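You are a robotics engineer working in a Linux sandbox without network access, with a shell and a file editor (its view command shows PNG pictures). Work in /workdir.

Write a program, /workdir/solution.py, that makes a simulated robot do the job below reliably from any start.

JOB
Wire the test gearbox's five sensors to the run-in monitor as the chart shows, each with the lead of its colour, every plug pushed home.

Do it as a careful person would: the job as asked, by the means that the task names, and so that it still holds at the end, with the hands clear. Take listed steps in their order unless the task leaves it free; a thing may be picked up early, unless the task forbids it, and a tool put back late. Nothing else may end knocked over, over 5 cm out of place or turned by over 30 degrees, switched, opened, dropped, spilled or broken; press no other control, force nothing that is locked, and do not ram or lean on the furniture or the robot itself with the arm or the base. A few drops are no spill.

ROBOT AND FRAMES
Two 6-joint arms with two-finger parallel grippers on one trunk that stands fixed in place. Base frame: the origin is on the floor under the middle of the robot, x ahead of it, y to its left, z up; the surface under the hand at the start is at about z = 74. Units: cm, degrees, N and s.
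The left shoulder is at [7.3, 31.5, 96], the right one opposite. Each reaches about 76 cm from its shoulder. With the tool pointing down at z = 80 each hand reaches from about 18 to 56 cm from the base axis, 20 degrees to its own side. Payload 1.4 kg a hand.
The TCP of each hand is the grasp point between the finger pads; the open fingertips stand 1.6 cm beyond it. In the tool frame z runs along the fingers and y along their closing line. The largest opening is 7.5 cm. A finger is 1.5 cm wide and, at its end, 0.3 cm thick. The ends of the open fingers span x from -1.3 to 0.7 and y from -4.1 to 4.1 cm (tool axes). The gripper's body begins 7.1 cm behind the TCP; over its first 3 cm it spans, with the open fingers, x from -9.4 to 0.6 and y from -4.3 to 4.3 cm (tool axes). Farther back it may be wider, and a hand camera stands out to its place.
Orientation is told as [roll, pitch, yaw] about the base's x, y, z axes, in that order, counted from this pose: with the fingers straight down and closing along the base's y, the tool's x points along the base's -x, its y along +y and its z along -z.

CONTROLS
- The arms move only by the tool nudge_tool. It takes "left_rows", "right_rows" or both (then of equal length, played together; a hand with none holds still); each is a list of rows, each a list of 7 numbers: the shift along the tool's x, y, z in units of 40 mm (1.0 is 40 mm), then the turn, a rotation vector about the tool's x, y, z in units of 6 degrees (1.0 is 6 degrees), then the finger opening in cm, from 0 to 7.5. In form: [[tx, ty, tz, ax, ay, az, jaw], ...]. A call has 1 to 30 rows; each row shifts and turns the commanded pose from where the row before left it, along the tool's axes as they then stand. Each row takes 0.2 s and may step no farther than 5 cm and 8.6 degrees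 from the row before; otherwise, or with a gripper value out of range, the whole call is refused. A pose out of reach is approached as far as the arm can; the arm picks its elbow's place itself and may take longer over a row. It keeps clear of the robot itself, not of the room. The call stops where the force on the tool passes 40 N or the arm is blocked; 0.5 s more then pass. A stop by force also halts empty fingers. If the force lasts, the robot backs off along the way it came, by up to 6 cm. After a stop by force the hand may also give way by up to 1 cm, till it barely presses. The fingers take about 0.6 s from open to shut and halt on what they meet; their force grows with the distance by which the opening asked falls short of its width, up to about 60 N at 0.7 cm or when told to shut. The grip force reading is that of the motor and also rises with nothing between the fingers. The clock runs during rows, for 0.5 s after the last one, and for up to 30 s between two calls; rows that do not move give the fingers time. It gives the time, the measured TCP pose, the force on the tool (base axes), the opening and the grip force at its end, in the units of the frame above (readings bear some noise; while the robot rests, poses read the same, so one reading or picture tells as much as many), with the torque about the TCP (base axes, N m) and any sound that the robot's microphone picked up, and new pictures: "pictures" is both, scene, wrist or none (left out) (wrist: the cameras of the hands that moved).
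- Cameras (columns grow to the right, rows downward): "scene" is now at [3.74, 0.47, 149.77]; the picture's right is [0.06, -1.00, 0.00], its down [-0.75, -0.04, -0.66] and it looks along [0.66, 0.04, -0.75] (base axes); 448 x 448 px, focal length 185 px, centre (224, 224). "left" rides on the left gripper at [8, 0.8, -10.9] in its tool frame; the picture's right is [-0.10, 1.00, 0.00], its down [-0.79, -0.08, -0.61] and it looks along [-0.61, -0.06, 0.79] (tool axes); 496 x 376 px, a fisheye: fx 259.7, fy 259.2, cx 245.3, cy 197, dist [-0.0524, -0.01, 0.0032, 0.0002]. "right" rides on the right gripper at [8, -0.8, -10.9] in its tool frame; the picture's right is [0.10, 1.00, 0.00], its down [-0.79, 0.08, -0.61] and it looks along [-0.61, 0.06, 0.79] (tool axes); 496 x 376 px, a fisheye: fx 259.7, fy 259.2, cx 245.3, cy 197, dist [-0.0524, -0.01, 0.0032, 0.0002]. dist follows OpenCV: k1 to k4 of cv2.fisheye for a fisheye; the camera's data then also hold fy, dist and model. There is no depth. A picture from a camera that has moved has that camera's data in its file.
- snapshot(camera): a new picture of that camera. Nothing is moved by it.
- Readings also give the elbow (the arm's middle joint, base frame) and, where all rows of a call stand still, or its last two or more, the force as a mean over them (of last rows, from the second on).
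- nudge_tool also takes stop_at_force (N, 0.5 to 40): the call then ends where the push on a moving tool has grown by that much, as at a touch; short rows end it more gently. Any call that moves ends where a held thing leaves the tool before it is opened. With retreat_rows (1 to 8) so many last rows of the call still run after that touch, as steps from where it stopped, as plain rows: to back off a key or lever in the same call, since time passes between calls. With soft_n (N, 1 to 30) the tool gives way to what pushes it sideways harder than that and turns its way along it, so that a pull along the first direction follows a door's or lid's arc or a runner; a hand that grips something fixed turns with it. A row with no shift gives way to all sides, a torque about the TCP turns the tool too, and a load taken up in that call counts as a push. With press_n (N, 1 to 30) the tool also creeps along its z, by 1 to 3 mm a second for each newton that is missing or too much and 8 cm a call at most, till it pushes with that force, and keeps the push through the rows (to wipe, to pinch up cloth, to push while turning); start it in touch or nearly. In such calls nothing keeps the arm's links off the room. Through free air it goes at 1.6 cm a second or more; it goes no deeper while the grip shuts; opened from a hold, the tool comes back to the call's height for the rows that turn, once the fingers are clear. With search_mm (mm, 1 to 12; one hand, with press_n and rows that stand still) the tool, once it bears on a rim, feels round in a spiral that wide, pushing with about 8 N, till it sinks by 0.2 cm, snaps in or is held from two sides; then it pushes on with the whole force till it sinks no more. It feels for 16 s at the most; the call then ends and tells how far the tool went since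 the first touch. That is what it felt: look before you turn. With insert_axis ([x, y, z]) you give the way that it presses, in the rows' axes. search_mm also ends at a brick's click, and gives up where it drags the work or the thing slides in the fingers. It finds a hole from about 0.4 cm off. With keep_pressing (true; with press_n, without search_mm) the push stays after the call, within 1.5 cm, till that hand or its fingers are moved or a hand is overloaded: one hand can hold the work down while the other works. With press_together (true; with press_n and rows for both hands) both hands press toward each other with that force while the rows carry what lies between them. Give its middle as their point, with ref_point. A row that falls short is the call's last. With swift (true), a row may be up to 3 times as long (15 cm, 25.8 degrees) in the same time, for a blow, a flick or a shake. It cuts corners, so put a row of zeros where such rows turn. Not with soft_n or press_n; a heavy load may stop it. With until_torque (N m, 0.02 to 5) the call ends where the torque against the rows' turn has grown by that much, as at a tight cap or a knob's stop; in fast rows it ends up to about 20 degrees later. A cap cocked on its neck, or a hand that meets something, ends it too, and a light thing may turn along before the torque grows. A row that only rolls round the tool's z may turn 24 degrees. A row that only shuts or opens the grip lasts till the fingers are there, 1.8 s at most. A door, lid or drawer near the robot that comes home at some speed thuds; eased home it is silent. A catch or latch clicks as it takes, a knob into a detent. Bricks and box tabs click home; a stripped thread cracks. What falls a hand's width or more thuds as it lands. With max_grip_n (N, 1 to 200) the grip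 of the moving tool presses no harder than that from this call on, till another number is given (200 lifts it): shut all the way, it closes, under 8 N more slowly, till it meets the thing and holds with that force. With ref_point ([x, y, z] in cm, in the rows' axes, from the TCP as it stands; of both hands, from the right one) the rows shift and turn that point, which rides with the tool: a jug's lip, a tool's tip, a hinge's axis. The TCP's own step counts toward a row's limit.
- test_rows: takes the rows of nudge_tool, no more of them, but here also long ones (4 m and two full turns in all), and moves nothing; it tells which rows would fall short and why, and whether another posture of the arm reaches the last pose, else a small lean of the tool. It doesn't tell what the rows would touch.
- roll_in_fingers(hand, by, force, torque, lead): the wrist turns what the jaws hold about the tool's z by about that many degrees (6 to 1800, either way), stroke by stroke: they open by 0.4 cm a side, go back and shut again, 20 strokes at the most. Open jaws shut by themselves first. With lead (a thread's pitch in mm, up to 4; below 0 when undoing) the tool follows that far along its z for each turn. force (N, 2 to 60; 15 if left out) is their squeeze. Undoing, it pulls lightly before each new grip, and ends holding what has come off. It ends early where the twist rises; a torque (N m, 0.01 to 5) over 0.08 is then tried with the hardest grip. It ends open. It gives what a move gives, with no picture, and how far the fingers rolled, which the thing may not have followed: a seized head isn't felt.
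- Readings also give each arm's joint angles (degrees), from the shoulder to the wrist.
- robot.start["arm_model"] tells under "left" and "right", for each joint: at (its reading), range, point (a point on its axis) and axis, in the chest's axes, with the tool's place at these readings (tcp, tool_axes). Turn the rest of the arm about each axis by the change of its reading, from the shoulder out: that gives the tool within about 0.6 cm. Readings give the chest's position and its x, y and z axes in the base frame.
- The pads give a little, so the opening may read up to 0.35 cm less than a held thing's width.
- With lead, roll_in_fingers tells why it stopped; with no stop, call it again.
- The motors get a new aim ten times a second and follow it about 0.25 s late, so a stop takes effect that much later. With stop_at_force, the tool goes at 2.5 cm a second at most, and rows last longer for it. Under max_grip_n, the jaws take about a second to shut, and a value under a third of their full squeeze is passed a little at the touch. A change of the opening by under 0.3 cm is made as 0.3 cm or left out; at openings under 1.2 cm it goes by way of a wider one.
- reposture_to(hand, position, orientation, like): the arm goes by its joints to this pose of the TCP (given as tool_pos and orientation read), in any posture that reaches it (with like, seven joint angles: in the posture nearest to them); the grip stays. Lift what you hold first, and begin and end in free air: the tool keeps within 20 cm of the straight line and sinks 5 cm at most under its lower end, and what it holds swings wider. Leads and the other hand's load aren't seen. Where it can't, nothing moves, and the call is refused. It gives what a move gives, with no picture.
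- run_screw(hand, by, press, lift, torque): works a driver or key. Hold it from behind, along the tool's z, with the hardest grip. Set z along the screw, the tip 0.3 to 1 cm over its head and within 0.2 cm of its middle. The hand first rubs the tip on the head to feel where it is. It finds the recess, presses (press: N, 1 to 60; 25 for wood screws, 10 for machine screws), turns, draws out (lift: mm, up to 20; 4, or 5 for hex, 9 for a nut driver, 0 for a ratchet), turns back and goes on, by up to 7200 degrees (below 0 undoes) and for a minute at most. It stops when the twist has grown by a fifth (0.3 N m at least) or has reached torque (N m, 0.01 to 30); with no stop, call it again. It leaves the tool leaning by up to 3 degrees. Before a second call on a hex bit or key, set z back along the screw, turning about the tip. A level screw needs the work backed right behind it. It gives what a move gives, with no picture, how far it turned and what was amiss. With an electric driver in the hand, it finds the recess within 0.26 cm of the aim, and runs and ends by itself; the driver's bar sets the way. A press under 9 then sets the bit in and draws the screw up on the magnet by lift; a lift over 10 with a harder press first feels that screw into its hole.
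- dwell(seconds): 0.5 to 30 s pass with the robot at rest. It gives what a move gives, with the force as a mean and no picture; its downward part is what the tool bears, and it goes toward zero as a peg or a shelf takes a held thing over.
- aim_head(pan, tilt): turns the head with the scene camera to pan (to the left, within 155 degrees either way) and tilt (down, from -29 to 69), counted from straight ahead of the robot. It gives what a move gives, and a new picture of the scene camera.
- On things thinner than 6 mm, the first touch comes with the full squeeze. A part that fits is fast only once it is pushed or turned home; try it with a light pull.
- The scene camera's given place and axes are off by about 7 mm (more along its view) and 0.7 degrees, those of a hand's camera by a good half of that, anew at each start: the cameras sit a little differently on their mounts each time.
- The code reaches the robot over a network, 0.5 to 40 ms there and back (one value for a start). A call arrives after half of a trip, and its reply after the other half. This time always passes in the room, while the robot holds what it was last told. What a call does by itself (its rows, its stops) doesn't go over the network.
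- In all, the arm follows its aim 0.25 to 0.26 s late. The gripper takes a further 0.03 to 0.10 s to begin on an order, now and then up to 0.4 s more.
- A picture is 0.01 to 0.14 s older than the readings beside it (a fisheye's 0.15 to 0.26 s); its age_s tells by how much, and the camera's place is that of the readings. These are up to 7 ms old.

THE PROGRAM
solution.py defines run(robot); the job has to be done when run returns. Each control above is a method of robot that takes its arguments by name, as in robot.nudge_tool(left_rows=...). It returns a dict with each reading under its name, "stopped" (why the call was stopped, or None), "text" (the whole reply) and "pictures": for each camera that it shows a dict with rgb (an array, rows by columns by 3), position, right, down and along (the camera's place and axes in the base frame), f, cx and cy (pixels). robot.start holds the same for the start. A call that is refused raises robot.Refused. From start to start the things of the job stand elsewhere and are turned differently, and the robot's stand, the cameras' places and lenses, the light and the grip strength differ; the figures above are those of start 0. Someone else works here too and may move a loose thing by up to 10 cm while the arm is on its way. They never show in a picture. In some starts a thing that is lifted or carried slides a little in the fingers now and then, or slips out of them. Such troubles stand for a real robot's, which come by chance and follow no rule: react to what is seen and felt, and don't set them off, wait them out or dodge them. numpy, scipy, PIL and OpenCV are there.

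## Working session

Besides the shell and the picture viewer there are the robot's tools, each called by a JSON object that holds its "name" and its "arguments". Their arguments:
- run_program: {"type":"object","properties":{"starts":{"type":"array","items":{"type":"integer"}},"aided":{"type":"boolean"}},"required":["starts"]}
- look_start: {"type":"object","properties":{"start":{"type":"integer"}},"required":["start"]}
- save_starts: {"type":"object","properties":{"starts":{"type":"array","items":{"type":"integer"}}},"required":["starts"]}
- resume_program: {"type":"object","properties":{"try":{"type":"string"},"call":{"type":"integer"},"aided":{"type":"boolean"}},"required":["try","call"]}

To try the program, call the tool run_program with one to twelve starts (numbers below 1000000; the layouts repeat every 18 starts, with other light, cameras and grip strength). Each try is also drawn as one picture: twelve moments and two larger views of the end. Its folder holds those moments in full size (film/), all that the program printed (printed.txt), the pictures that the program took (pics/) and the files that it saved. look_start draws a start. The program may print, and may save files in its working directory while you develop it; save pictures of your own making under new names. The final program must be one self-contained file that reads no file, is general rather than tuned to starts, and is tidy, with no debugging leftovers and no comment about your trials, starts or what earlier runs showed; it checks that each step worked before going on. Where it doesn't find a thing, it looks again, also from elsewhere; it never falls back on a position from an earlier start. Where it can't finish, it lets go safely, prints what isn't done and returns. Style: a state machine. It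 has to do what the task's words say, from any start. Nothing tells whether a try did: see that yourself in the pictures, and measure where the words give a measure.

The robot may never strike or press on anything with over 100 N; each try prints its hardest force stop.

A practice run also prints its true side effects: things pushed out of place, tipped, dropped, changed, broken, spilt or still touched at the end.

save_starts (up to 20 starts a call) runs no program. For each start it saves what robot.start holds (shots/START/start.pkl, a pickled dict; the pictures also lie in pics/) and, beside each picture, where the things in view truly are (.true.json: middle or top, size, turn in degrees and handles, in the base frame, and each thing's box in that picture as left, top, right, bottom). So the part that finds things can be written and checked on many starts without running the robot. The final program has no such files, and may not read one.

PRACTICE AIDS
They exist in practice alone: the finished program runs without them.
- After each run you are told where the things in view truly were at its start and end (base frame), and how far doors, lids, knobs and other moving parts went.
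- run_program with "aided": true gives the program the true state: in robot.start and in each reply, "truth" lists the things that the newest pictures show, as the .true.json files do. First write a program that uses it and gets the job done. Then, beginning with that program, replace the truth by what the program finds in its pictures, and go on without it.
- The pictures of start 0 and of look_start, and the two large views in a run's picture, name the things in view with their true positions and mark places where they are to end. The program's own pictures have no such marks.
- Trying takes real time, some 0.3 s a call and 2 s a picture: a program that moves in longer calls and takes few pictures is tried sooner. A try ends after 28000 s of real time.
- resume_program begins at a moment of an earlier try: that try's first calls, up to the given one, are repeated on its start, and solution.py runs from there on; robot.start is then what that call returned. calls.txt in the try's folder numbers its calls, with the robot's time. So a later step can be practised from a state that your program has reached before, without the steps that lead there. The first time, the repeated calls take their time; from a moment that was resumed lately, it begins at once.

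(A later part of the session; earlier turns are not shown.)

```bash
cd /workdir && sed -n 330,800p src/g_job.py
```

```text
        self.held, self.forward, self.ready, self.tilt = HELD_FORWARD, True, True, GRIP_TILT
        self.travel(self.over_socket(), jaw=3.2)
        depth = self.look_at_socket()
        grip = self.in_line(depth)
        arm.move(shifted(grip, [-0.3, 0, 2.5]), grip, step=1.5)
        arm.settle(grip, slack=(0.2, 0.12, 0.12), lean=1.5, tries=3)
        for jaw in (2.3, 1.8, 1.35):
            arm.release(jaw)
        self.held = between_fingers(arm.tool(), self.bench.seated_pose(self.socket, depth))
        if not arm.shut(on_edge=True):
            raise Setback("the fingers did not get the plug")

    # -- states

    def read_chart(self):
        """With the arms out of the way, find the chart's board, which also places the stand, and read it."""
        for arm in self.arms:
            arm.take_over(tool_pose([33.0, arm.side * (38.0 + 5.0 * self.efforts[None]), 93.0], 20.0))
        sightings = []
        for pan, tilt in HEAD_VIEWS:
            sightings += find_board(View(self.robot.aim_head(pan=pan, tilt=tilt)["pictures"]["scene"]))
            if len(sightings) >= 2:
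                place, board = (np.mean(part, axis=0) for part in zip(*sightings))
                chart, certainty = read_board(board)
                self.log("chart", chart, certainty, [place for place, _ in sightings])
                if certainty > 0.15:
                    self.chart = chart
                    self.calibration.restart(place)
                    return "calibrate"
        raise Setback("the chart cannot be read")

    def calibrate(self):
        """Show each hand's camera the sockets from several sides, and its own fingertips; then look for the leads."""
        for arm in self.arms:
            self.arm, seen, stand = arm, 0, self.bench.stand
            for x, y, z, tilt, yaw in CALIBRATION_VIEWS:
                arm.move(tool_pose(apply(stand, [x, 2.0 + arm.side * y, z]), tilt, arm.side * yaw))
                seen += bool(register(arm, arm.look(), 1.0 if seen else 4.5, 3 if seen else 5))
            if seen < 3:
                raise Setback("the sockets are not seen")
            for y in (22.0, 12.0, 30.0):
                arm.move(tool_pose(apply(stand, [-14.0, 2.0 + arm.side * y, 10.0])))
                if register_fingers(arm, arm.look()):
                    break
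            self.log("calibrated", arm.hand, seen, y, self.calibration.values[-3:])
            for y in ((36.0, 54.0) if arm.side > 0 else (-24.0, -42.0)):
                for colour, plugs in self.survey(-9.0, y, COLOURS).items():
                    self.merge(colour, plugs)
            self.rest()
        return "choose_lead"

    def choose_lead(self):
        """Of the leads that will cover no other, first one that has to change hands, then the easiest to lay out."""
        options = []
        for colour in COLOURS:
            sockets, plugs = self.open_sockets(colour), self.bench.loose[colour]
            if sockets and self.efforts[colour] < PATIENCE:
                arm = min(self.wirers(sockets), key=lambda arm: -arm.side * sum(plug[1, 3] for plug in plugs))
                plan = self.bench.plan_laying(colour, arm, True, self.errands(colour, arm))
                passes = bool(plugs) and plugs[0][1, 3] * arm.side < -10.0
                options.append(((plan[0] if plan else 50.0) + 20.0 * (not plugs) - 100.0 * passes + 250.0 * self.threat(colour)
                                + 500.0 * (self.efforts[colour] >= PATIENCE // 2), colour))
        if not options:
            return "inspect"
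        self.colour, self.placings = min(options)[1], 0
        self.inspected.clear()
        self.log("lead", self.colour, options)
        return "find_plug"

    def find_plug(self):
        """Look for the lead's loose plugs, first where they should be, and choose one and a grip for it."""
        colour, bench = self.colour, self.bench
        sockets = self.open_sockets(colour)
        if not sockets or self.efforts[colour] >= PATIENCE:
            return "choose_lead"
        wirers = self.wirers(sockets)
        expected = [plug[:3, 3] for plug in bench.loose[colour]]
        likely = [np.clip(bench.local(place)[:2], [-11.0, -46.0], [4.0, 56.0]) for place in expected]
        others = [(-10.0, y) for y in np.arange(-44.0, 53.0, 16.0)] + [(x, y) for x in (4.0, 16.0) for y in (50.0, -40.0)]
        middle = likely[0][1] if likely else SOCKET_Y[sockets[0]]
        bench.loose[colour], options = [], []
        for index, (x, y) in enumerate(likely + sorted(others, key=lambda place: abs(place[1] - middle) + 1.5 * place[0])):
            self.use(self.arm if y * self.arm.side > -14.0 else self.arms[self.arm.side > 0])
            self.merge(colour, self.survey(x, y, [colour])[colour])
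            options = sorted(self.grip_options(wirers), key=lambda option: option[0])
            if len(bench.loose[colour]) >= len(sockets) or options and (options[0][0] < 18.0 or index + 1 >= len(likely)):
                break
        if options:
            _, self.plug, arm, self.forward, self.tilt = options[0]
            self.ready = self.forward and arm in wirers and self.tilt == GRIP_TILT
            partners = [plug[:3, 3] for plug in bench.loose[colour] if plug is not self.plug]
            partners += [place for place in expected if np.linalg.norm(place - self.plug[:3, 3]) > 3.0][-1:]
            self.partner = (partners + [np.array([30.0, self.plug[1, 3], PLUG_Z])])[0]
            if len(sockets) == 2 or self.failures(self.plug) < 4 and (self.ready or self.placings < 2):
                self.use(arm)
                return "take_plug"
        if len(sockets) == 1:
            self.socket = self.seated_socket()
            self.efforts[colour] += 1
            return "unplug"
        self.efforts[colour] += PATIENCE // 2
        return "choose_lead"

    def take_plug(self):
        """Look at the plug from above and from between the fingers, and grip it."""
        arm, colour, plug, forward, tilt = self.arm, self.colour, self.plug, self.forward, self.tilt
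        self.bench.loose[colour] = [plug, frame(self.partner)][:len(self.open_sockets(colour))]
        jaw = JAWS[self.failures(plug, arm, forward, tilt) % len(JAWS)]
        self.tried.append([plug, (arm, forward, tilt), 2])

        def plan():
            mismatch = self.bench.plan_grip(arm, plug, forward, 30.0, tilt=tilt)
            if mismatch is None:
                raise Setback("the plug cannot be gripped as it lies")
            return mismatch

        for _ in range(3):
            mismatch = plan()
            self.travel(hover_pose(grip_pose(plug, forward, mismatch, tilt)), jaw=jaw + 0.04 * abs(mismatch))
            sight = Sight(arm.look())
            fit, _, seen = sight.plug_again(colour, plug)
            self.log("hover", seen, fit, mismatch, forward, tilt, arm.hand)
            distance, angle = separation(seen, plug)
            if fit < 0.42 or angle > 90.0:
                raise Setback("the plug does not lie as it was seen")
            plug = seen
            if distance < 1.5 and angle < 15.0:
                break
        plug, doubt, share = trace_lying_plug(sight, colour, plug)
        self.log("above", plug, np.degrees(np.arcsin(-plug[2, 0])), np.degrees(np.arctan2(plug[2, 1], plug[2, 2])), share)
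        mismatch = plan()
        grip = grip_pose(plug, forward, mismatch, tilt)
        arm.move(shifted(grip, [0, 0, 3.0]), shifted(grip, [0, 0, 1.1]), jaw=jaw + 0.04 * abs(mismatch), step=1.5)
        closer, _, share = trace_plug(Sight(arm.look()), colour, plug, doubt + spread(0.15, 0.15, 0.15, 1.0, 1.0, 1.0))
        self.log("low", closer, np.degrees(np.arcsin(-closer[2, 0])), share)
        if share > 0.35:
            plug = closer
        grip = grip_pose(plug, forward, mismatch, tilt)
        arm.move(grip, step=0.4)
        arm.settle(grip, slack=(0.22, 0.22, 0.14), lean=2.5, tries=2)
        self.held = between_fingers(arm.tool(), plug)
        self.log("gripping", arm.tool()[:3, 3] - grip[:3, 3], arm.force)
        self.tried[-1][2] = 1
        if not arm.shut(on_edge=np.abs(plug[2, 1:3]).min() > 0.2):
            raise Setback(f"the fingers shut to {arm.width} cm, so not on the plug alone")
        self.log("gripped", arm.width, forward, self.ready)
        self.tried.pop()
        self.misses = 0
        if tilt == FETCH_TILT:
            return "fetch"
        if len(self.open_sockets(colour)) == 2:
            return "lay_out"
        self.socket = self.open_sockets(colour)[0]
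        return "aim" if self.ready else "put_down"

    def fetch(self):
        """Shift a plug that can only be gripped from above toward the open bench before the stand."""
        arm, bench = self.arm, self.bench
        self.efforts[self.colour] += 1
        tool = arm.tool()
        way = np.array([bench.stand[0, 3] - 10.0, arm.side * np.clip(arm.side * tool[1, 3], 0.0, 48.0), 0.0])
        way = (way - tool[:3, 3]) * [1, 1, 0]
        pose = shifted(tool, way * min(1.0, 7.0 / np.linalg.norm(way)) + [0, 0, 0.7])
        arm.move(shifted(tool, [0, 0, 2.5]), shifted(pose, [0, 0, 2.0]), pose, step=1.5)
        bench.loose[self.colour][0] = arm.tool() @ self.held
        self.let_go()
        self.log("set down")
        return "find_plug"

    def lay_out(self):
        """Lift the lead till its other plug dangles, and lay that where it can be gripped forward."""
        arm, colour, forward, bench = self.arm, self.colour, self.forward, self.bench
        if self.ready:
            errands = self.errands(colour, arm)
        else:
            errands = [(taker, None) for taker in self.wirers(self.chart[colour])]
            self.efforts[colour] += 1
        plan = bench.plan_laying(colour, arm, forward, errands)
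        if plan is None:
            raise Setback("no place to lay the lead out")
        _, spot, self.socket = plan
        self.log("spot", spot, self.socket, plan[0])
        tool, flank = arm.tool(), 0.0 if forward else np.sign(spot[1, 0])
        x = np.clip(self.partner[0], 39.0, 46.0) if self.partner[0] > 31.0 else 28.0
        over = np.array([x, arm.side * np.clip(arm.side * self.partner[1], 2.0, 54.0), 0])
        while not arm.reaches(hang_pose(arm, over, flank)):
            over += 0.1 * (np.array([42.0, arm.side * 15.0, 0]) - over)
        between = (over + tool[:3, 3]) / 2
        bench.loose[colour] = [frame(over), spot]
        bench.leads[colour][:] = 0.0
        self.travel(nudged(arm.facing([*between[:2], BENCH_Z + 36.0], 55.0), [0, 0, 0, 0, 0, 60.0 * flank]), step=3.0)
        span = LEAD_SPAN + 1.0
        if self.hang(over, flank):
            arm.haul(hang_pose(arm, apply(spot, [4.0, 0, 0]), flank), step=2.0)
            arm.wait(SWING_TIME)
        else:
            spot, span, self.ready = level_pose([*over[:2], PLUG_Z], arm.side * 80.0), 40.0, False
            self.tried.append([self.plug, (arm, forward, self.tilt), 2])
        bench.loose[colour] = [spot, frame(over)]
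        self.log("over spot")
        arm.haul(*[hang_pose(arm, apply(spot, [-along, 0, 0]), flank, lower)
                   for along, lower in ((-3.0, 4.0), (2.0, 9.0), (9.0, 15.0), (21.0, 27.0))], step=2.5)
        self.log("laid")
        self.placings = 0
        if self.ready:
            del bench.loose[colour][1:]
            return "aim"
        way = np.sign(spot[1, 0])
        self.set_down(spot[1, 3] - way * span, way * 90.0 + 180.0 * forward)
        return "find_plug"

    def put_down(self):
        """Set the held plug down so that it can be gripped afresh."""
        arm, colour = self.arm, self.colour
        self.placings += 1
        self.efforts[colour] += 1
        sockets, plug = self.open_sockets(colour), None
        if len(sockets) == 1 and self.tilt == GRIP_TILT:
            plug = self.bench.plan_placing(colour, arm, self.forward, self.wirers(sockets), self.seated_socket())
        self.log("placing", plug)
        if plug is None:
            self.set_down(arm.tool()[1, 3], 0.0)
            return "find_plug"
        pose = shifted(grip_pose(plug, self.forward), [0, 0, 0.5])
        self.travel(hover_pose(pose), step=3.0)
        arm.move(pose, step=2.0)
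        self.bench.loose[colour] = [plug]
        self.let_go()
        self.log("set down")
        return "find_plug"

    def aim(self):
        """Bring the pin just below its socket, and see the hole and how the plug sits in the fingers."""
        arm = self.arm
        if self.misses >= 4:
            raise Setback("the pin does not find its hole")
        if self.misses:
            self.held = self.sighted
        if self.misses == 2:
            self.shed()
        if self.misses in (0, 2):
            self.roll = self.bench.plan_roll(arm, self.socket)
            self.travel(shifted(self.in_line(MOUTH - 4.0), [0, 0, -1.0]), step=3.0)
        self.hidden = False
        for offset in SIGHTINGS:
            self.rehearse(MOUTH - 2.2, MOUTH - 2.2, rot([self.roll, 0, 0])[1:, 1:] @ np.multiply(offset, [arm.side, 1.0]))
            before = self.stray()
            holes = self.look_at_held(0.1 if self.misses else 0.4)
            self.hidden |= self.socket not in holes
            if min(self.bench.room(arm, self.in_line(depth)) for depth in (0.0, MOUTH - 1.0)) < -0.5:
                raise Setback("the plug sits askew in the fingers")
            if self.socket in holes and np.linalg.norm(self.stray() - before) < 0.7:
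                break
            if not holes:
                self.calibration.doubt(arm.hand)
        return "enter"

    def enter(self):
        """Set the pin on the face just above the hole; pressed on, it slides down and in.

        A pin that has hidden its hole may stand higher than it seems, and is pushed only if it sinks in at once.
        """
        beside, dip = PECKS[self.pecks[self.socket] % len(PECKS) if self.misses else 0]
        self.pecks[self.socket] += bool(self.misses)
        self.sighted, self.held = self.held, nudged(self.held, [0, 0, 0, 0, dip, 0])
        aside = self.rehearse(MOUTH - 0.9, MOUTH + 0.2, np.array([beside, 0.4]))
        self.log("at mouth", self.depth() - MOUTH, self.stray(), self.arm.force)
        rows = np.arange(10)
        self.press(MOUTH + np.interp(rows, [0, 9], [0.3, 1.3]), aside=aside + np.outer(0.2 * np.sin(1.4 * rows), [1.0, 0.0]))
        self.log("entered", self.depth() - MOUTH, self.stray(), self.arm.force)
        likely = (0.15 if self.hidden else -1.0) < self.depth() - MOUTH < 1.15 and np.linalg.norm(self.stray()) < 0.8
        self.misses += 2 if self.hidden and not likely else 1
        return "push" if likely or not self.draw_back() else "aim"

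    def push(self):
        """Push the plug in pulses, harder each time, till it snaps home."""
        arm, socket = self.arm, self.socket
        try:
            for force in PUSHES:
                self.pulse(force)
                if "snap" in arm.sounds:
                    self.pulse(force)
                    break
                missed = self.depth() < MOUTH + 0.06 * force - 0.2 or np.linalg.norm(self.stray()) > 1.0
                if missed and self.draw_back():
                    return "aim"
            self.press(min(self.depth(), 0.0), [4.0, 3.0, 2.0, 1.0, 0.0])
        except Setback as trouble:
            print(f"{self.colour}, push: {trouble}")
        self.listen()
        self.pushes[socket] += 1
        astray = self.depth() < MOUTH + 1.0 or np.linalg.norm(self.stray()) > 1.0
        stuck = self.pushes[socket] % 2 == 0 and self.depth() < -0.3
        if socket not in self.snapped and (astray or stuck) and arm.holding and self.draw_back():
            self.bench.filled.pop(socket, None)
            self.use(arm)
            self.misses = max(2, self.misses)
            return "aim"
        return "check_seat"

    def check_seat(self):
        """Let go of the plug and see that it is home."""
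        arm = self.arm
        arm.release()
        self.bench.filled[self.socket] = self.colour
        if not self.open_sockets(self.colour):
            self.bench.loose[self.colour] = []
        arm.move(shifted(arm.tool(), [-0.5, 0, 2.5]), self.over_socket(), step=2.0)
        self.use(arm)
        return "find_plug" if self.is_home(self.look_at_socket()) or self.pushes[self.socket] > 5 else "push_again"

    def push_again(self):
        self.grip_seated(self.nearest_wirer(self.socket))
        self.misses, self.sighted = 1, self.held
        return "push"

    def unplug(self):
        """Draw the seated plug out again, to lay the lead out anew."""
        self.grip_seated(self.nearest_wirer(self.socket, *self.chart[self.colour]))
        if not self.draw_back():
            self.arm.release()
            raise Setback("the plug does not come out")
        del self.bench.filled[self.socket]
        self.partner = ([plug[:3, 3] for plug in self.bench.loose[self.colour]] + [np.array([30.0, self.arm.tool()[1, 3], PLUG_Z])])[0]
        self.misses = self.pushes[self.socket] = 0
        return "lay_out"

    def recover(self):
        """After a setback: get the hand clear and its command in step, and take up the lead again."""
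        arm = self.arm
        if self.colour is None:
            return "read_chart"
        if not arm.holding:
            arm.release(max(arm.jaw, 2.9))
        elif arm.tool()[2, 3] > BENCH_Z + 45.0:
            self.use(arm)
            return "lay_out"
        elif self.socket is not None and self.depth() > MOUTH - 1.0 and np.linalg.norm(self.stray()) < 2.0:
            if not self.draw_back():
                return "push"
        tool = arm.tool()
        rise = shifted(tool, [0, 0, max(0.5, BENCH_Z + 11.0 - tool[2, 3])])
        poses = [pose for pose in (shifted(rise, [-1.5, 0, 0]), rise, shifted(rise, [2.0, 0, 0])) if arm.reaches(pose)]
        if poses:
            arm.move(poses[0], step=3.0)
        self.use(arm)
        return "put_down" if arm.holding else "find_plug"

    def inspect(self):
        """Look at every plug once more; one that is not home is taken up again."""
        for socket in sorted(set(self.bench.filled) - self.inspected)[::int(self.arm.side)]:
            self.socket, self.colour = socket, self.bench.filled[socket]
            self.inspected.add(socket)
            self.use(self.nearest_wirer(socket))
            self.travel(self.over_socket(), jaw=3.2)
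            if not self.is_home(self.look_at_socket()) and self.pushes[socket] <= 5:
                return "push_again"
        return "finish"

    def finish(self):
        """Let go of anything held, take the hands clear and tell what is not done."""
        arm = self.arm
        if arm.holding:
            self.attempt(self.set_down, arm.tool()[1, 3], 0.0)
        if arm.holding or arm.tool()[2, 3] < BENCH_Z + 9.0:
            self.attempt(self.let_go)
        if self.colour:
            self.attempt(self.rest)
        undone = [] if self.chart else ["the chart was not read, so nothing is wired"]
        for colour, sockets in self.chart.items():
            undone += [f"the {colour} lead is not home in {SOCKET_NAMES[socket]}" for socket in sockets if socket not in self.home]
        print("Not done: " + "; ".join(undone) if undone else "All five leads are wired as the chart shows.")
        return None
```

```bash
cd /workdir && cat src/e_bench.py && cat src/0_head.txt src/h_run.py final.py
```

```text
# ---------------------------------------------------------------- what lies where, and where the hand fits

GRIP_TILT = 45.0
FETCH_TILT = 5.0
YAW_RANGE = 100.0
LEAD_SPAN = 53.0


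def grip_pose(plug, forward, mismatch=0.0, tilt=GRIP_TILT):
    """The tool's pose on a lying plug, with the pin away from the hand (forward) or toward it."""
    droop = np.clip(-np.degrees(np.arcsin(plug[2, 0])), -8.0, 14.0) if forward else 0.0
    place = level_pose(plug[:3, 3], heading_of(plug) + mismatch + (0.0 if forward else 180.0))
    offset = [0.0, 0, 1.15] if tilt < GRIP_TILT else [-1.0 if forward else -0.2, 0, 1.0]
    return nudged(place, [0, 0, 0, 0, droop, 0]) @ tool_pose(offset, tilt)


def squared(plug):
    """A plug's pose in the tool frame, rolled so that its sides face the fingers."""
    return rolled(plug, np.degrees(np.arctan2(plug[1, 2], plug[1, 1])))


def between_fingers(tool, plug):
    """A plug's pose in the tool frame once the fingers have shut on it."""
    local = inverse(tool) @ plug
    axis = local[:3, 0] * [1, 0, 1] / np.hypot(local[0, 0], local[2, 0])
    return frame(local[:3, 3] * [1, 0, 1], np.c_[axis, [0, 1, 0], np.cross(axis, [0, 1, 0])])


def hover_pose(grip):
    return shifted(grip, [0, 0, 7.0])


def watching(pose, distance):
    """The tool's pose, with the same axes, whose camera has this pose's place in clear view below the fingers."""
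    return pose @ frame(-(CAMERA + distance * rot([0, -17.0, 0])[:, 2]))


def hang_pose(arm, place, flank, lower=0.0):
    """The tool's pose when the far plug of the lead that it holds dangles over `place`, or `lower` cm below that.

    `flank` is 0 for a forward grip.  From a reverse grip the lead would rise, bend over and keep the kink,
    so the hand is rolled till the lead leaves it to the right (1) or to the left (-1).
    """
    height = (66.0 if flank else 70.0) - lower
    tilt = np.interp(height, [25.0, 45.0, 63.0, 71.0], [45.0, 60.0, 84.0, 100.0] if flank else [45.0, 68.0, 100.0, 118.0])
    offset = rot([0, 0, arm.bearing(place)]) @ [-4.5 if flank else 1.5, 4.0 * flank, 0]
    pose = arm.facing([place[0] + offset[0], place[1] + offset[1], BENCH_Z + height], tilt)
    return nudged(pose, [0, 0, 0, 0, 0, flank * np.interp(height, [15.0, 42.0], [0.0, 100.0])])


HELD_FORWARD = inverse(grip_pose(np.eye(4), True))


class Bench:
    """The loose plugs as last seen, the filled sockets, and a map of the leads on the bench."""

    CELL = 0.5

    def __init__(self, calibration):
        self.calibration = calibration
        self.loose = {colour: [] for colour in COLOURS}
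        self.filled = {}
        width, height = ((BENCH_HIGH - BENCH_LOW) / self.CELL).astype(int)
        self.cells = grid([*BENCH_LOW, 0.4], [self.CELL, 0, 0], [0, self.CELL, 0], width, height)
        self.leads = {colour: np.zeros((height, width), np.float32) for colour in COLOURS}

    @property
    def stand(self):
        return self.calibration.stand()

    def local(self, point):
        return apply(inverse(self.stand), point)

    def empty_sockets(self):
        return [socket for socket in range(10) if socket not in self.filled]

    def seated_pose(self, socket, depth=0.0, roll=0.0):
        """A plug in line with a socket, `depth` cm beyond home."""
        return self.stand @ frame([depth - PLUG_COLLAR, SOCKET_Y[socket], SOCKET_HEIGHT], rot([roll, 0, 0]))

    def solids(self):
        plugs = [box_points(low, high) + [0, SOCKET_Y[socket], 0] for socket in self.filled
                 for low, high in (([-4.5, -0.9, 4.1], [0, 0.9, 5.9]), ([-7.0, -0.4, 3.5], [-4.5, 0.4, 5.3]))]
        return [MONITOR, SENSOR_ROW, GEARBOX, *plugs]

    def clearance(self, arm, angles):
        """The distance of the hand and the wrist's motors from the nearest solid thing."""
        tool, joints, _ = arm.chain.linkage(angles)
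        points = self.local(np.vstack([joints[3:5], apply(tool, HAND_POINTS)]))
        radii = np.r_[5.0, 7.5, np.zeros(len(HAND_POINTS))]
        return min((box_distance(box, points) - radii).min() for box in [WALL, *self.solids()])

    def room(self, arm, pose, bend=17.0):
        """The clearance at a tool pose; below zero also where it is out of reach."""
        angles = arm.easy_posture(pose, bend=bend)
        return -1.0 if angles is None else self.clearance(arm, angles)

    def note(self, sight, colours):
        """Take in what a view shows of the leads; gives the loose plugs of these colours that it shows."""
        for box in self.solids():
            sight.hide(apply(self.stand, box))
        points = apply(self.stand, self.cells)
        rays = points - sight.view.pose[:3, 3]
        distance = np.linalg.norm(rays, axis=-1)
        near = (distance < 42.0) & (-rays[..., 2] > 0.45 * distance)
        for colour in COLOURS:
            own, shown = sight.from_above(points, colour)
            self.leads[colour] = np.where(near & (shown > 0.8), own, self.leads[colour])
        return {colour: [pose for fit, _, pose in sight.plugs(colour, self.stand) if fit > 0.53][:2]
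                for colour in colours}

    def lead_area(self, colours, pose, along, across):
        """The area (square cm) of these leads within a soft-edged patch round a pose."""
        leads = sum((self.leads[colour] for colour in colours), np.zeros(self.cells.shape[:2]))
        local = apply(inverse(pose) @ self.stand, self.cells[leads > 0.05])
        weight = np.exp(-(local[:, 0] / along) ** 4 - (local[:, 1] / across) ** 2)
        return (weight * leads[leads > 0.05]).sum() * self.CELL ** 2

    def clutter(self, colour, pose, along, across):
        return self.lead_area(set(COLOURS) - {colour}, pose, along, across)

    def snags(self, tool):
        """How much of the wired leads, which arch over the bench, lies where the hand's camera goes."""
        return self.lead_area(set(self.filled.values()), frame(apply(tool, CAMERA)), 4.0, 4.0)

    def plan_grip(self, arm, plug, forward, most=24.0, bend=17.0, tilt=GRIP_TILT):
        """How far the tool is to be turned against a plug to take it; None if it cannot be taken so."""
        for mismatch in sorted(np.arange(-most, most + 1, 6.0), key=abs):
            grip = grip_pose(plug, forward, mismatch, tilt)
            turn = wrap(heading_of(grip) + 180.0 - arm.bearing(grip[:3, 3]))
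            if abs(turn) <= YAW_RANGE and all(self.room(arm, pose, bend) > 0.3 for pose in (grip, hover_pose(grip))):
                return mismatch
        return None

    def plan_roll(self, arm, socket):
        """How far a plug is to be rolled for the arm to push it into a socket; None if it is out of reach."""
        for roll in -arm.side * np.array([0.0, 10.0, 20.0, 30.0]):
            home, before = (self.seated_pose(socket, depth, roll) @ inverse(HELD_FORWARD) for depth in (0.0, -7.0))
            if arm.reaches(home, before, margin=4.0, bend=52.0 if abs(roll) < 30.0 else 40.0):
                return roll
        return None

    def spots(self, colour):
        """Places for a loose plug whose lead runs along the stand's front, each with a cost for what is in the way."""
        others = [plug[:3, 3] + along * plug[:3, 0] for other in COLOURS if other != colour
                  for plug in self.loose[other] for along in (0.0, 2.5)] + [np.zeros(3)]
        for x, y, way in itertools.product((-12.5, -10.0, -7.0, -3.0, 1.0, 5.0), np.arange(-48.0, 57.0, 2.0), (1.0, -1.0)):
            beside = y > 44.0 + max(x, 0.0) if way > 0 else y < -34.0 - max(x, 0.0)
            if x > -10.0 and not beside:
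                continue
            spot = self.stand @ level_pose([x, y, PLUG_HALF[2]], np.degrees(np.arctan2(22.0 * way, x + 13.0)))
            cost = 0.15 * self.clutter(colour, spot @ frame([-1.0, 0, 0]), 7.0, 4.5)
            cost += 0.8 * np.exp(-np.sum((apply(inverse(spot), others) / [6.5, 4.5, 9.0]) ** 2, axis=1)).sum()
            cost += 0.3 * (x < -11.0) + max(0.0, spot[1, 3] - 53.0, -45.0 - spot[1, 3]) / 3.0
            cost += sum(3.0 * np.exp(-((way * (y - SOCKET_Y[socket]) + 5.0) / 13.0) ** 4) for socket in self.filled)
            yield cost, spot, way

    def slack(self, spot, way, y):
        """The lead that is left over between a spot and a place before the stand; below zero where there is none."""
        x, spot_y = self.local(spot[:3, 3])[:2]
        span = way * (spot_y - y)
        return LEAD_SPAN - span - 0.4 * max(0.0, x + 6.0) if span > 10.0 else -1.0

    @staticmethod
    def swing_cost(taker, plug, slack):
        """The more slack its lead has, the more a plug may swing out of the range in which it can be taken."""
        spare = YAW_RANGE + 8.0 - abs(wrap(heading_of(plug) - taker.bearing(plug[:3, 3])))
        return 2.0 * ((14.0 + 2.0 * slack) / max(spare, 1.0)) ** 2

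    def plan_laying(self, colour, carrier, forward, errands):
        """Where to lay a dangling plug.

        Each errand names an arm that could take it from there, and the socket that the carrier goes on
        to, or None.  Gives the cost, the plug's pose and the socket; None if there is no such place.
        """
        options = []
        for (cost, spot, way), (taker, socket) in itertools.product(self.spots(colour), errands):
            if socket is not None:
                slack = self.slack(spot, way, SOCKET_Y[socket])
            else:
                end = self.local([0, carrier.side * (-16.0 if way == carrier.side else 46.0), 0])[1]
                slack = max(0.0, self.slack(spot, way, end)) if way * (self.local(spot[:3, 3])[1] - end) > 10.0 else -1.0
            if slack >= 0.0:
                options.append((cost + self.swing_cost(taker, spot, slack), spot, socket, taker))
        for cost, spot, socket, taker in sorted(options, key=lambda option: option[0])[:200]:
            if (carrier.reaches(hang_pose(carrier, apply(spot, [4.0, 0, 0]), 0.0 if forward else np.sign(spot[1, 0])))
                    and all(self.plan_grip(taker, shifted(spot, offset), True, 6.0, 50.0) is not None
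                            for offset in ([2.0, 0, 0], 5.0 * spot[:3, 0]))):
                return cost, spot, socket
        return None

    def plan_placing(self, colour, carrier, forward, takers, socket):
        """Where to set down by hand the free plug of a lead that is seated in `socket`; None if there is no place."""
        options = []
        for cost, spot, way in self.spots(colour):
            slack = self.slack(spot, way, SOCKET_Y[socket])
            for turn, taker in itertools.product(np.arange(-45.0, 46.0, 7.5) if slack >= 0.0 else [], takers):
                plug = spot @ frame(axes=rot([0, 0, turn]))
                if abs(wrap(heading_of(plug) + 180.0 * (not forward) - carrier.bearing(plug[:3, 3]))) < YAW_RANGE:
                    swing = self.swing_cost(taker, spot, slack) + self.swing_cost(taker, plug, slack)
                    options.append((cost + (turn / 45.0) ** 2 + swing / 2.0, plug, taker))
        for _, plug, taker in sorted(options, key=lambda option: option[0])[:300]:
            if (self.plan_grip(carrier, plug, forward, 0.0) is not None
                    and self.plan_grip(taker, plug, True, 12.0, 40.0) is not None):
                return plug
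        return None
"""Wire the test gearbox's five sensors to the run-in monitor as the chart shows.

The head camera reads the chart and places the test stand.  The hand cameras then calibrate each arm
on the row of sockets, and keep doing so while it works.  For each lead, a hand lifts one plug till the
other dangles and lays that where it can be gripped from behind; each plug is then aimed by sight, slid
into its hole, twisted and pushed till it snaps, and looked at.  `Job` is the state machine.
"""


def run(robot):
    job = Job(robot)
    while job.state:
        job.step()
import re
s=open('/workdir/src/0_head.txt').read()+open('/workdir/core.py').read()
s=s.replace('''    def log(self, *words):
        pass

''','')
s=''.join(l for l in s.splitlines(True) if not l.lstrip().startswith('self.log('))
open('/workdir/final_solution.py','w').write(s); compile(s,'x','exec'); print(len(s.splitlines()),'lines')
```

```bash
cd /workdir && cat src/b_arm.py
```

```text
# ---------------------------------------------------------------- arms

# The fingers, the gripper's body, the wrist and the camera (tool frame), and the platform under the shoulders.
HAND_POINTS = np.vstack([
    outline_points([*box_points([0.5, -2.2, 1.55], [0.6, 2.2, 1.55]), *box_points([-9.4, -4.3, -7.1], [0.6, 4.3, -7.1])]),
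    outline_points(box_points([-9.4, -5.0, -10.1], [0.6, 5.0, -7.1])),
    outline_points(box_points([-7.8, -3.5, -22.0], [-0.8, 3.5, -10.1])),
    box_points([6.7, -2.1, -12.2], [9.3, 2.1, -9.6])])
PLATFORM = box_points([-50.0, -90.0, 0.0], [17.5, 90.0, 92.5])


class Chain:
    """Kinematics of one arm."""

    def __init__(self, start, hand):
        model = start["arm_model"][hand]
        chest = frame(start["chest position"], np.array(start["chest axes"], float).T)
        self.used = [i for i, axis in enumerate(model["axis"]) if np.linalg.norm(axis) > 0.5]
        self.zero = np.array(model["at"], float)[self.used]
        self.low, self.high = np.array(model["range"], float)[self.used].T
        self.points = apply(chest, np.array(model["point"])[self.used])
        axes = np.array(model["axis"])[self.used] @ chest[:3, :3].T
        self.axes = axes / np.linalg.norm(axes, axis=1)[:, None]
        self.tool = chest @ frame(model["tcp"], Rotation.from_matrix(np.array(model["tool_axes"]).T).as_matrix())

    def linkage(self, angles):
        """Tool pose, and a point and the axis of each joint."""
        turn, shift, points, axes = np.eye(3), np.zeros(3), [], []
        for point, axis, angle in zip(self.points, self.axes, angles - self.zero):
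            points.append(turn @ point + shift)
            axes.append(turn @ axis)
            step = rot(axis * angle)
            shift = shift + turn @ (point - step @ point)
            turn = turn @ step
        return frame(shift, turn) @ self.tool, np.array(points), np.array(axes)

    def forward(self, angles):
        return self.linkage(angles)[0]

    def jacobian(self, angles):
        """Tool pose, and its shift (cm) and turn (degrees) for each degree of each joint."""
        pose, points, axes = self.linkage(angles)
        return pose, np.vstack([np.radians(np.cross(axes, pose[:3, 3] - points)).T, axes.T])

    def weight(self, angles):
        """Roughly the torque (N m) that the arm's own weight puts on each joint."""
        pose, points, axes = self.linkage(angles)
        middles = np.vstack([(points[1:4] + points[2:5]) / 2, points[5], (points[5] + pose[:3, 3]) / 2])
        forces = np.outer([1.2, 1.0, 0.4, 0.4, 0.7], [0, 0, -9.8]) / 100.0
        return np.array([np.cross(middles[first:] - point, forces[first:]).sum(0) @ axis
                         for first, point, axis in zip((0, 0, 1, 2, 3, 4), points, axes)])

    def solve(self, goal, guess, exact=True):
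        """Joint angles for a tool pose; where it is out of reach, None or (not `exact`) the nearest ones."""
        low, high = np.maximum(self.low, [-999, -999, 9.0, -999, -999, -999]), self.high
        angles, weight = np.clip(guess, low, high), np.array([1, 1, 1, 0.3, 0.3, 0.3])
        best, least = angles, np.inf
        for _ in range(40):
            pose, slope = self.jacobian(angles)
            error = weight * np.r_[goal[:3, 3] - pose[:3, 3], rotvec(goal[:3, :3] @ pose[:3, :3].T)]
            size = np.linalg.norm(error)
            if size < 2e-3:
                return angles
            if size < least:
                best, least = angles, size
            slope = slope * weight[:, None]
            for _ in range(3):
                step = slope.T @ np.linalg.solve(slope @ slope.T + (1e-5 + 1e-3 * size) * np.eye(6), error)
                stuck = (angles <= low) & (step < 0) | (angles >= high) & (step > 0)
                if not stuck.any():
                    break
                slope = slope * ~stuck
            moved = np.clip(angles + step * min(1.0, 30.0 / max(np.abs(step).max(), 1e-9)), low, high)
            if np.abs(moved - angles).max() < 1e-3 * size:
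                break
            angles = moved
        return None if exact else best


class Calibration:
    """Kalman filter for what the readings leave out.

    For each arm: constant joint offsets, posture-dependent joint offsets that fade as the arm
    moves, and the seat of its camera.  Last come the test stand's x, y and heading.
    """

    OFFSET_MEAN = np.array([0.0, 1.3, -1.4, 0.0, 0.0, 0.0])
    OFFSET_SPREAD = np.array([0.6, 0.7, 0.7, 2.5, 2.0, 2.5])
    DRIFT_SPREAD = np.array([0.12, 0.15, 0.2, 0.3, 0.3, 0.25])
    SEAT_SPREAD = np.array([0.4, 0.4, 0.5, 0.45, 0.45, 0.45])

    def __init__(self):
        self.restart(np.zeros(3))

    def restart(self, stand):
        self.values = np.r_[np.tile(np.r_[self.OFFSET_MEAN, np.zeros(12)], 2), stand]
        self.covariance = spread(*np.tile(np.r_[self.OFFSET_SPREAD, self.DRIFT_SPREAD, self.SEAT_SPREAD], 2), 1.5, 1.5, 1.5)

    @staticmethod
    def slots(hand):
        return 18 * HANDS.index(hand) + np.arange(18)

    def stand(self, values=None):
        x, y, heading = (self.values if values is None else values)[-3:]
        return level_pose([x, y, BENCH_Z], heading)

    def fade(self, hand, travel):
        """The arm's joints have turned by `travel` degrees."""
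        drift = self.slots(hand)[6:12]
        keep = np.exp(-np.linalg.norm(travel) / 120.0 - np.minimum(np.abs(travel), 1.0) * 0.1)
        self.values[drift] *= keep
        self.covariance[drift, :] *= keep[:, None]
        self.covariance[:, drift] *= keep[None, :]
        self.covariance[drift, drift] += (1 - keep ** 2) * self.DRIFT_SPREAD ** 2

    def doubt(self, hand):
        """What was expected has not been seen: trust this arm's joint offsets less."""
        offsets = self.slots(hand)[:6]
        self.covariance[offsets, offsets] += (1.5 * self.DRIFT_SPREAD) ** 2

    def trial(self, hand, residual):
        """Values and covariance after a measurement; `residual` gives its errors in standard deviations."""
        used = np.r_[self.slots(hand), 36, 37, 38]
        information = np.linalg.inv(self.covariance[np.ix_(used, used)])
        gain = self.covariance[:, used] @ information

        def spread_out(part):
            return self.values + gain @ (part - self.values[used])

        part, covariance = least_squares(lambda p: residual(spread_out(p)), self.values[used], information, steps=4)
        return spread_out(part), self.covariance + gain @ (covariance - self.covariance[np.ix_(used, used)]) @ gain.T


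class Setback(Exception):
    """A step that did not work."""


class Arm:
    """One arm, moved by true tool poses: calibration, backlash and joint friction are allowed for."""

    BACKLASH = np.array([0.23, 0.0, 0.0, 0.0, 0.38, 0.27])
    FRICTION = np.array([0.4, 0.28, 0.79, 0.65, 0.73, 0.8])
    FRICTION_BY_WEIGHT = np.array([0.0, 0.12, 0.02, 0.27, 0.72, 0.0])
    SAG_BY_WEIGHT = np.array([0.0, 0.025, 0.02, 0.26, 0.39, 0.0])
    COMPLIANCE = np.degrees(1.0 / np.array([80.0, 80.0, 80.0, 10.0, 10.0, 10.0]))

    def __init__(self, robot, hand, calibration, team):
        self.robot, self.hand, self.calibration, self.team = robot, hand, calibration, team
        self.side = 1.0 if hand == "left" else -1.0
        self.chain = Chain(robot.start, hand)
        self.motor = np.array(robot.start[hand + "_joint angles"], float)[self.chain.used]
        self.command = self.motor.copy()
        self.slack = np.zeros(6)
        self.load = np.zeros(6)
        self.jaw = 7.5
        self.holding = False
        self.astray = True
        self.mount = None
        self.sounds = ""
        self.read(robot.start)

    # -- readings

    def read(self, reply):
        hand = self.hand
        turn = Rotation.from_euler("xyz", reply[hand + "_orientation"], degrees=True).as_matrix()
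        self.reading = frame(reply[hand + "_tool_pos"], turn @ TOOL_DOWN)
        motor = np.array(reply[hand + "_joint angles"], float)[self.chain.used]
        pose, slope = self.chain.jacobian(motor)
        error = np.r_[self.reading[:3, 3] - pose[:3, 3], rotvec(self.reading[:3, :3] @ pose[:3, :3].T)]
        weight = np.array([3.0, 3.0, 3.0, 1.0, 1.0, 1.0])
        slope = slope * weight[:, None]
        motor += np.linalg.solve(slope.T @ slope + np.eye(6), slope.T @ (weight * error))
        self.travel = motor - self.motor
        self.slack = np.clip(self.slack + self.travel, -self.BACKLASH, self.BACKLASH)
        self.calibration.fade(hand, self.travel)
        self.motor = motor
        self.width = reply[hand + "_gripper_width"]
        self.force = np.array(reply[hand + "_contact_force"], float)
        self.sounds += reply.get("heard") or ""
        self.reply = reply

    def heard(self, sound):
        """Whether this sound has come since the last asking."""
        came, self.sounds = sound in self.sounds, self.sounds.replace(sound, "")
        return came

    def offsets(self, values=None):
        own = (self.calibration.values if values is None else values)[Calibration.slots(self.hand)]
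        return own[:6] + own[6:12]

    def angles(self, values=None):
        return self.motor - self.slack + self.offsets(values)

    def tool(self, values=None):
        return self.chain.forward(self.angles(values))

    def seat(self, values=None):
        """The camera's pose in the tool frame."""
        own = (self.calibration.values if values is None else values)[Calibration.slots(self.hand)]
        return self.mount @ frame(own[12:15], rot(own[15:]))

    def camera(self, values=None):
        return self.tool(values) @ self.seat(values)

    def wait(self, seconds):
        self.read(self.robot.dwell(seconds=seconds))

    def look(self):
        self.wait(0.5)
        view = View(self.robot.snapshot(camera=self.hand)["pictures"][self.hand])
        if self.mount is None:
            self.mount = inverse(self.reading) @ view.given_pose
        view.pose = self.camera()
        return view

    # -- planning

    def posture(self, pose):
        """True joint angles for a tool pose, elbow up; None where it is out of reach."""
        base = self.chain.points[0]
        wrist = apply(pose, [-4.3, 0, -17.0]) - base
        swing = np.degrees(np.arctan2(wrist[1], wrist[0])) * self.chain.axes[0, 2]
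        guess = np.array([swing, 30.0, 100.0, 20.0, 90.0, 0.0])
        guess[5] = np.clip(-heading_of(inverse(self.chain.forward(guess)) @ pose), -110.0, 110.0)
        return self.chain.solve(pose, guess)

    def platform_gap(self, angles):
        return box_distance(PLATFORM, apply(self.chain.forward(angles - self.offsets()), HAND_POINTS)).min()

    def easy_posture(self, pose, margin=2.0, bend=17.0):
        """Like `posture`, with the joints `margin` degrees within their ranges, the elbow bent and the platform clear."""
        angles = self.posture(pose)
        if angles is None or self.platform_gap(angles) < 0.3:
            return None
        motor = angles - self.offsets()
        spare = min((motor - self.chain.low).min(), (self.chain.high - motor).min())
        return angles if spare >= margin and motor[2] >= bend else None

    def reaches(self, *poses, **limits):
        return all(self.easy_posture(pose, **limits) is not None for pose in poses)

    def bearing(self, position):
        """The direction from the shoulder to a place."""
        way = np.asarray(position)[:2] - self.chain.points[0, :2]
        return np.degrees(np.arctan2(way[1], way[0]))

    def facing(self, position, tilt, turn=0.0):
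        """A tool pose whose fingers lean away from the shoulder, or `turn` degrees to the left of that."""
        return tool_pose(position, tilt, self.bearing(position) + turn)

    # -- moving

    def take_over(self, pose):
        """Go to a pose by the joints, which also fixes the commanded pose."""
        orientation = Rotation.from_matrix(pose[:3, :3] @ TOOL_DOWN).as_euler("xyz", degrees=True)
        self.read(self.robot.reposture_to(hand=self.hand, position=pose[:3, 3].tolist(), orientation=orientation.tolist(),
                                          like=list(self.reply[self.hand + "_joint angles"])))
        self.command, self.astray = self.chain.solve(pose, self.motor, exact=False), False

    def give_up(self, reason):
        """After a stop, the commanded pose of neither arm is known exactly any more."""
        for arm in self.team:
            arm.command, arm.load, arm.astray = arm.motor.copy(), np.zeros(6), True
        raise Setback(reason)

    def send(self, commands, jaw=None):
        """Play commanded joint angles as rows."""
        self.jaw = self.jaw if jaw is None else jaw
        rows, last = [], self.chain.forward(self.command)
        for command in commands:
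            goal, origin = self.chain.forward(command), last
            distance, angle = separation(origin, goal)
            parts = int(max(distance / 4.8, angle / 8.3)) + 1
            for part in range(1, parts + 1):
                pose = blend(origin, goal, part / parts)
                step = inverse(last) @ pose
                rows.append([*(step[:3, 3] / 4.0), *(rotvec(step[:3, :3]) / 6.0), self.jaw])
                last = pose
        rows += [[0, 0, 0, 0, 0, 0, self.jaw]] * 2
        for first in range(0, len(rows), 30):
            batch = [[float(v) for v in row] for row in rows[first:first + 30]]
            reply = self.robot.nudge_tool(**{self.hand + "_rows": batch})
            self.read(reply)
            lost = self.holding and self.width < 1.0
            if lost or reply["stopped"]:
                self.holding &= not lost
                self.give_up("the plug slipped out" if lost else reply["stopped"])
        if len(commands):
            self.command = np.array(commands[-1])

    def strain(self, angles, point, force):
        """How far the joints give (degrees) when a point of the tool pushes with this force."""
        pose, points, axes = self.chain.linkage(angles)
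        return self.COMPLIANCE * np.sum(axes * np.cross(apply(pose, point) - points, force), axis=1) / 100.0

    def drag(self, angles):
        """How far friction holds each joint back, and how far it sags (degrees)."""
        weight = self.chain.weight(angles)
        return self.FRICTION + self.FRICTION_BY_WEIGHT * np.abs(weight), self.SAG_BY_WEIGHT * weight

    def follow(self, path, jaw=None, loads=None):
        """Follow true joint angles, leading each joint by its play, its friction and the load it is to bear."""
        offsets, reached = self.offsets(), self.angles()
        command, commands = self.command - self.load, []
        for index, angles in enumerate(path):
            moving = np.abs(angles - reached) > 0.1
            friction, sag = self.drag(angles)
            lead = np.sign(angles - reached) * (self.BACKLASH + friction) - sag
            reached = np.where(moving, angles, reached)
            command = np.where(moving, angles - offsets + lead, command)
            self.load = np.zeros(6) if loads is None else loads[index]
            commands.append(np.clip(command + self.load, self.chain.low + 0.2, self.chain.high - 0.2))
        self.send(commands, jaw)
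        distance, angle = separation(self.tool(), self.chain.forward(path[-1]))
        if loads is None and (distance > 2.8 or angle > 9.0):
            self.give_up("the hand did not get where it was sent")

    def route(self, poses, step=4.0):
        """True joint angles along straight lines through these poses, turning the way round that the joints allow."""
        path, angles, origin = [], self.angles(), self.tool()
        for pose in poses:
            first, last = angles, self.posture(pose)
            if last is None:
                raise Setback("a pose is out of reach")
            parts = int(max(separation(origin, pose)[0] / step, np.abs(last - first).max() / (1.8 * step))) + 1
            for share in np.arange(1, parts + 1) / parts:
                between = first + share * (last - first)
                goal = frame(blend(origin, pose, share)[:3, 3], self.chain.forward(between)[:3, :3])
                angles = self.chain.solve(goal, between, exact=False)
                path.append(angles)
            origin = pose
        return path

    def move(self, *poses, jaw=None, step=4.0):
        self.follow(self.route(poses, step), jaw)

    def haul(self, *poses, step=4.0):
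        """Like `move`, where something may hold the hand back; gives how far below its goal it stays."""
        path = self.route(poses, step)
        self.follow(path, loads=np.zeros((len(path), 6)))
        return poses[-1][2, 3] - self.tool()[2, 3]

    def settle(self, pose, point=(0, 0, 0), slack=(0.1, 0.1, 0.1), lean=2.0, tries=6):
        """Bring a point of the tool to within `slack` (cm, base axes) of its place at this pose.

        The joints stick and slip, so each correction uses as few and as short levers as will do.
        """
        weight = 1.0 / np.r_[slack, lean, lean, lean]
        for _ in range(tries):
            tool, points, axes = self.chain.linkage(self.angles())
            spot = apply(tool, point)
            error = weight * np.r_[apply(pose, point) - spot, rotvec(pose[:3, :3] @ tool[:3, :3].T)]
            if np.abs(error).max() < 1.0:
                break
            slope = weight[:, None] * np.vstack([np.radians(np.cross(axes, spot - points)).T, axes.T])
            options = []
            for chosen in itertools.product((0.0, 1.0), repeat=6):
                part = slope * chosen
                step = np.linalg.solve(part.T @ part + 0.01 * np.eye(6), part.T @ error)
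                options.append((np.sum((error - part @ step) ** 2) + np.sum((0.17 * part) ** 2), step))
            step = min(options[1:], key=lambda option: option[0])[1]
            way = np.sign(step) * (np.abs(step) > 0.03)
            friction, sag = self.drag(self.angles())
            aim = self.motor - self.slack + step + way * (self.BACKLASH + friction) - sag
            aim = np.where((aim - self.command) * way < 0.15, self.command + 0.15 * way, aim)
            eased = self.motor - sag + np.clip(self.command - self.motor + sag, -0.6 * friction, 0.6 * friction)
            self.send([np.where(way != 0, aim, eased)])

    def shut(self, on_edge):
        """Shut the fingers; tells whether they hold a plug's body alone, by two faces or, if it is on edge, two edges."""
        self.send([], 0.0)
        self.holding = 1.2 < self.width < (2.12 if on_edge else 1.62)
        return self.holding

    def release(self, jaw=3.0):
        self.holding = False
        self.send([], jaw)
```

```bash
cd /workdir && cat ev15.py; cat exp/drive.py; ls runs | tail -40
```

```text
import sys,glob,re
from collections import Counter
# sequence of actions per lead
for pre in sys.argv[1:]:
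  C=Counter()
  for run in sorted(glob.glob('runs/%s_start*'%pre)):
    seq={}; col=None; last=''
    for l in open(run+'/dev.txt'):
        w=l.split()
        if w[1]=='lead': col=w[2]; seq.setdefault(col,'')
        if col is None: continue
        if w[1]=='hover': arm=w[-1][0]; top=w[-2].startswith('5')
        if w[1]=='gripped': seq[col]+=' '+arm+('T' if top else 'F' if w[3]=='True' else 'R'); last='g'
        if w[1]=='spot': seq[col]+=('h' if last=='g' else ' Uh'); last='h'
        if w[1]=='placing': seq[col]+='p' if w[2]!='None' else 'q'; last='p'
        if w[1]=='at' and last!='i': seq[col]+='i'; last='i'
        if w[1]=='!!' and w[2]!='END' and 'push:' not in l and len(w)>4 and w[2] not in('All','Not'): seq[col]+='!'
    for c,s in seq.items():
        if len(s.split())>4 or 'p' in s or '-v' in sys.argv: print(run[5:],c,s)
        C[len(s.split())]+=1
  print(sorted(C.items()))
from core import *
import core
from dev import *
def fmt(o):
    if isinstance(o,np.ndarray) and o.shape==(4,4): return f'<{o[0,3]:.1f},{o[1,3]:.1f},{o[2,3]:.2f},{heading_of(o):.0f}>'
    if isinstance(o,dict): return '{'+' '.join(f'{k}:{fmt(v)}' for k,v in o.items() if not(isinstance(v,list) and not v))+'}'
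    if isinstance(o,(list,tuple)): return '['+','.join(fmt(v) for v in o)+']'
    if isinstance(o,(float,np.floating)): return f'{o:.2f}'
    return str(o)
FILM=os.path.exists('/workdir/FILM')
LOG=[None,None,None]
def log(self,*w):
    r=self.robot; s=f'{r.n} '+' '.join(fmt(x) for x in w)
    if FILM and w[0] in('laid','set down','hung'): r.snapshot(camera='scene')
    if r.truth and self.colour and w[0] in ('laid','set down','seat','held','low','hung'):
        s+='  T '+' '.join(f"{t['centre']}/{t['yaw']-90:.0f}/{t.get('tilt')}" for t in plugs(r,self.colour))
    print(s,file=LOG[0],flush=True)
Job.log=log
look=Arm.look
def spy(self):
    v=look(self); j=LOG[2]
    try: stand=j.bench.stand
    except Exception: stand=None
    pickle.dump(dict(n=self.robot.n,hand=self.hand,pose=v.pose,tool=self.tool(),stand=stand,state=j.state,colour=j.colour,filled=dict(j.bench.filled),held=getattr(j,'held',None),socket=j.socket,caller=sys._getframe(1).f_code.co_name),LOG[1]); LOG[1].flush()
    return v
Arm.look=spy
def drive(robot,ck=None,until=None,limit=1500,setup=None):
    import builtins,traceback
    cv2.setNumThreads(1)
    LOG[0]=open('dev.txt','w'); LOG[1]=open('views.pkl','wb')
    def both(*a,**k):
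        builtins.print(r.n,*[str(x)[:110] for x in a],**k); builtins.print(r.n,'!!',*a,file=LOG[0],flush=True)
    core.print=both
    if ck: r=Tap(robot,int(os.path.basename(ck)[:4])); job=load('/workdir/runs/'+ck,r)
    else: r=Tap(robot); job=Job(r)
    LOG[2]=job
    if setup: setup(job)
    t0=time.time()
    while job.state and not (until and until(job)) and r.n<limit and not os.path.exists('/workdir/STOP'):
        for a in job.arms: a.reply={k:v for k,v in a.reply.items() if k not in('pictures','truth')}
        save(r,job,job.state)
        try: job.step()
        except Exception:
            both(traceback.format_exc()[-100:]); builtins.print(traceback.format_exc(),file=LOG[0],flush=True); break
    both('END',job.state,len(job.bench.filled),job.efforts,r.n,'calls',int(time.time()-t0),'s',int(time.process_time()),'cpu')
039_start8
039_start9
040_start0
040_start1
040_start10
040_start12
040_start14
040_start15
040_start16
040_start17
040_start2
040_start5
040_start6
040_start9
041_start17
042_start17
043_start18
043_start19
043_start20
043_start21
043_start22
043_start23
043_start24
043_start25
043_start26
043_start28
043_start29
043_start31
044_start18
044_start19
044_start20
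044_start21
044_start22
044_start23
044_start24
044_start25
044_start26
044_start28
044_start29
044_start31
```

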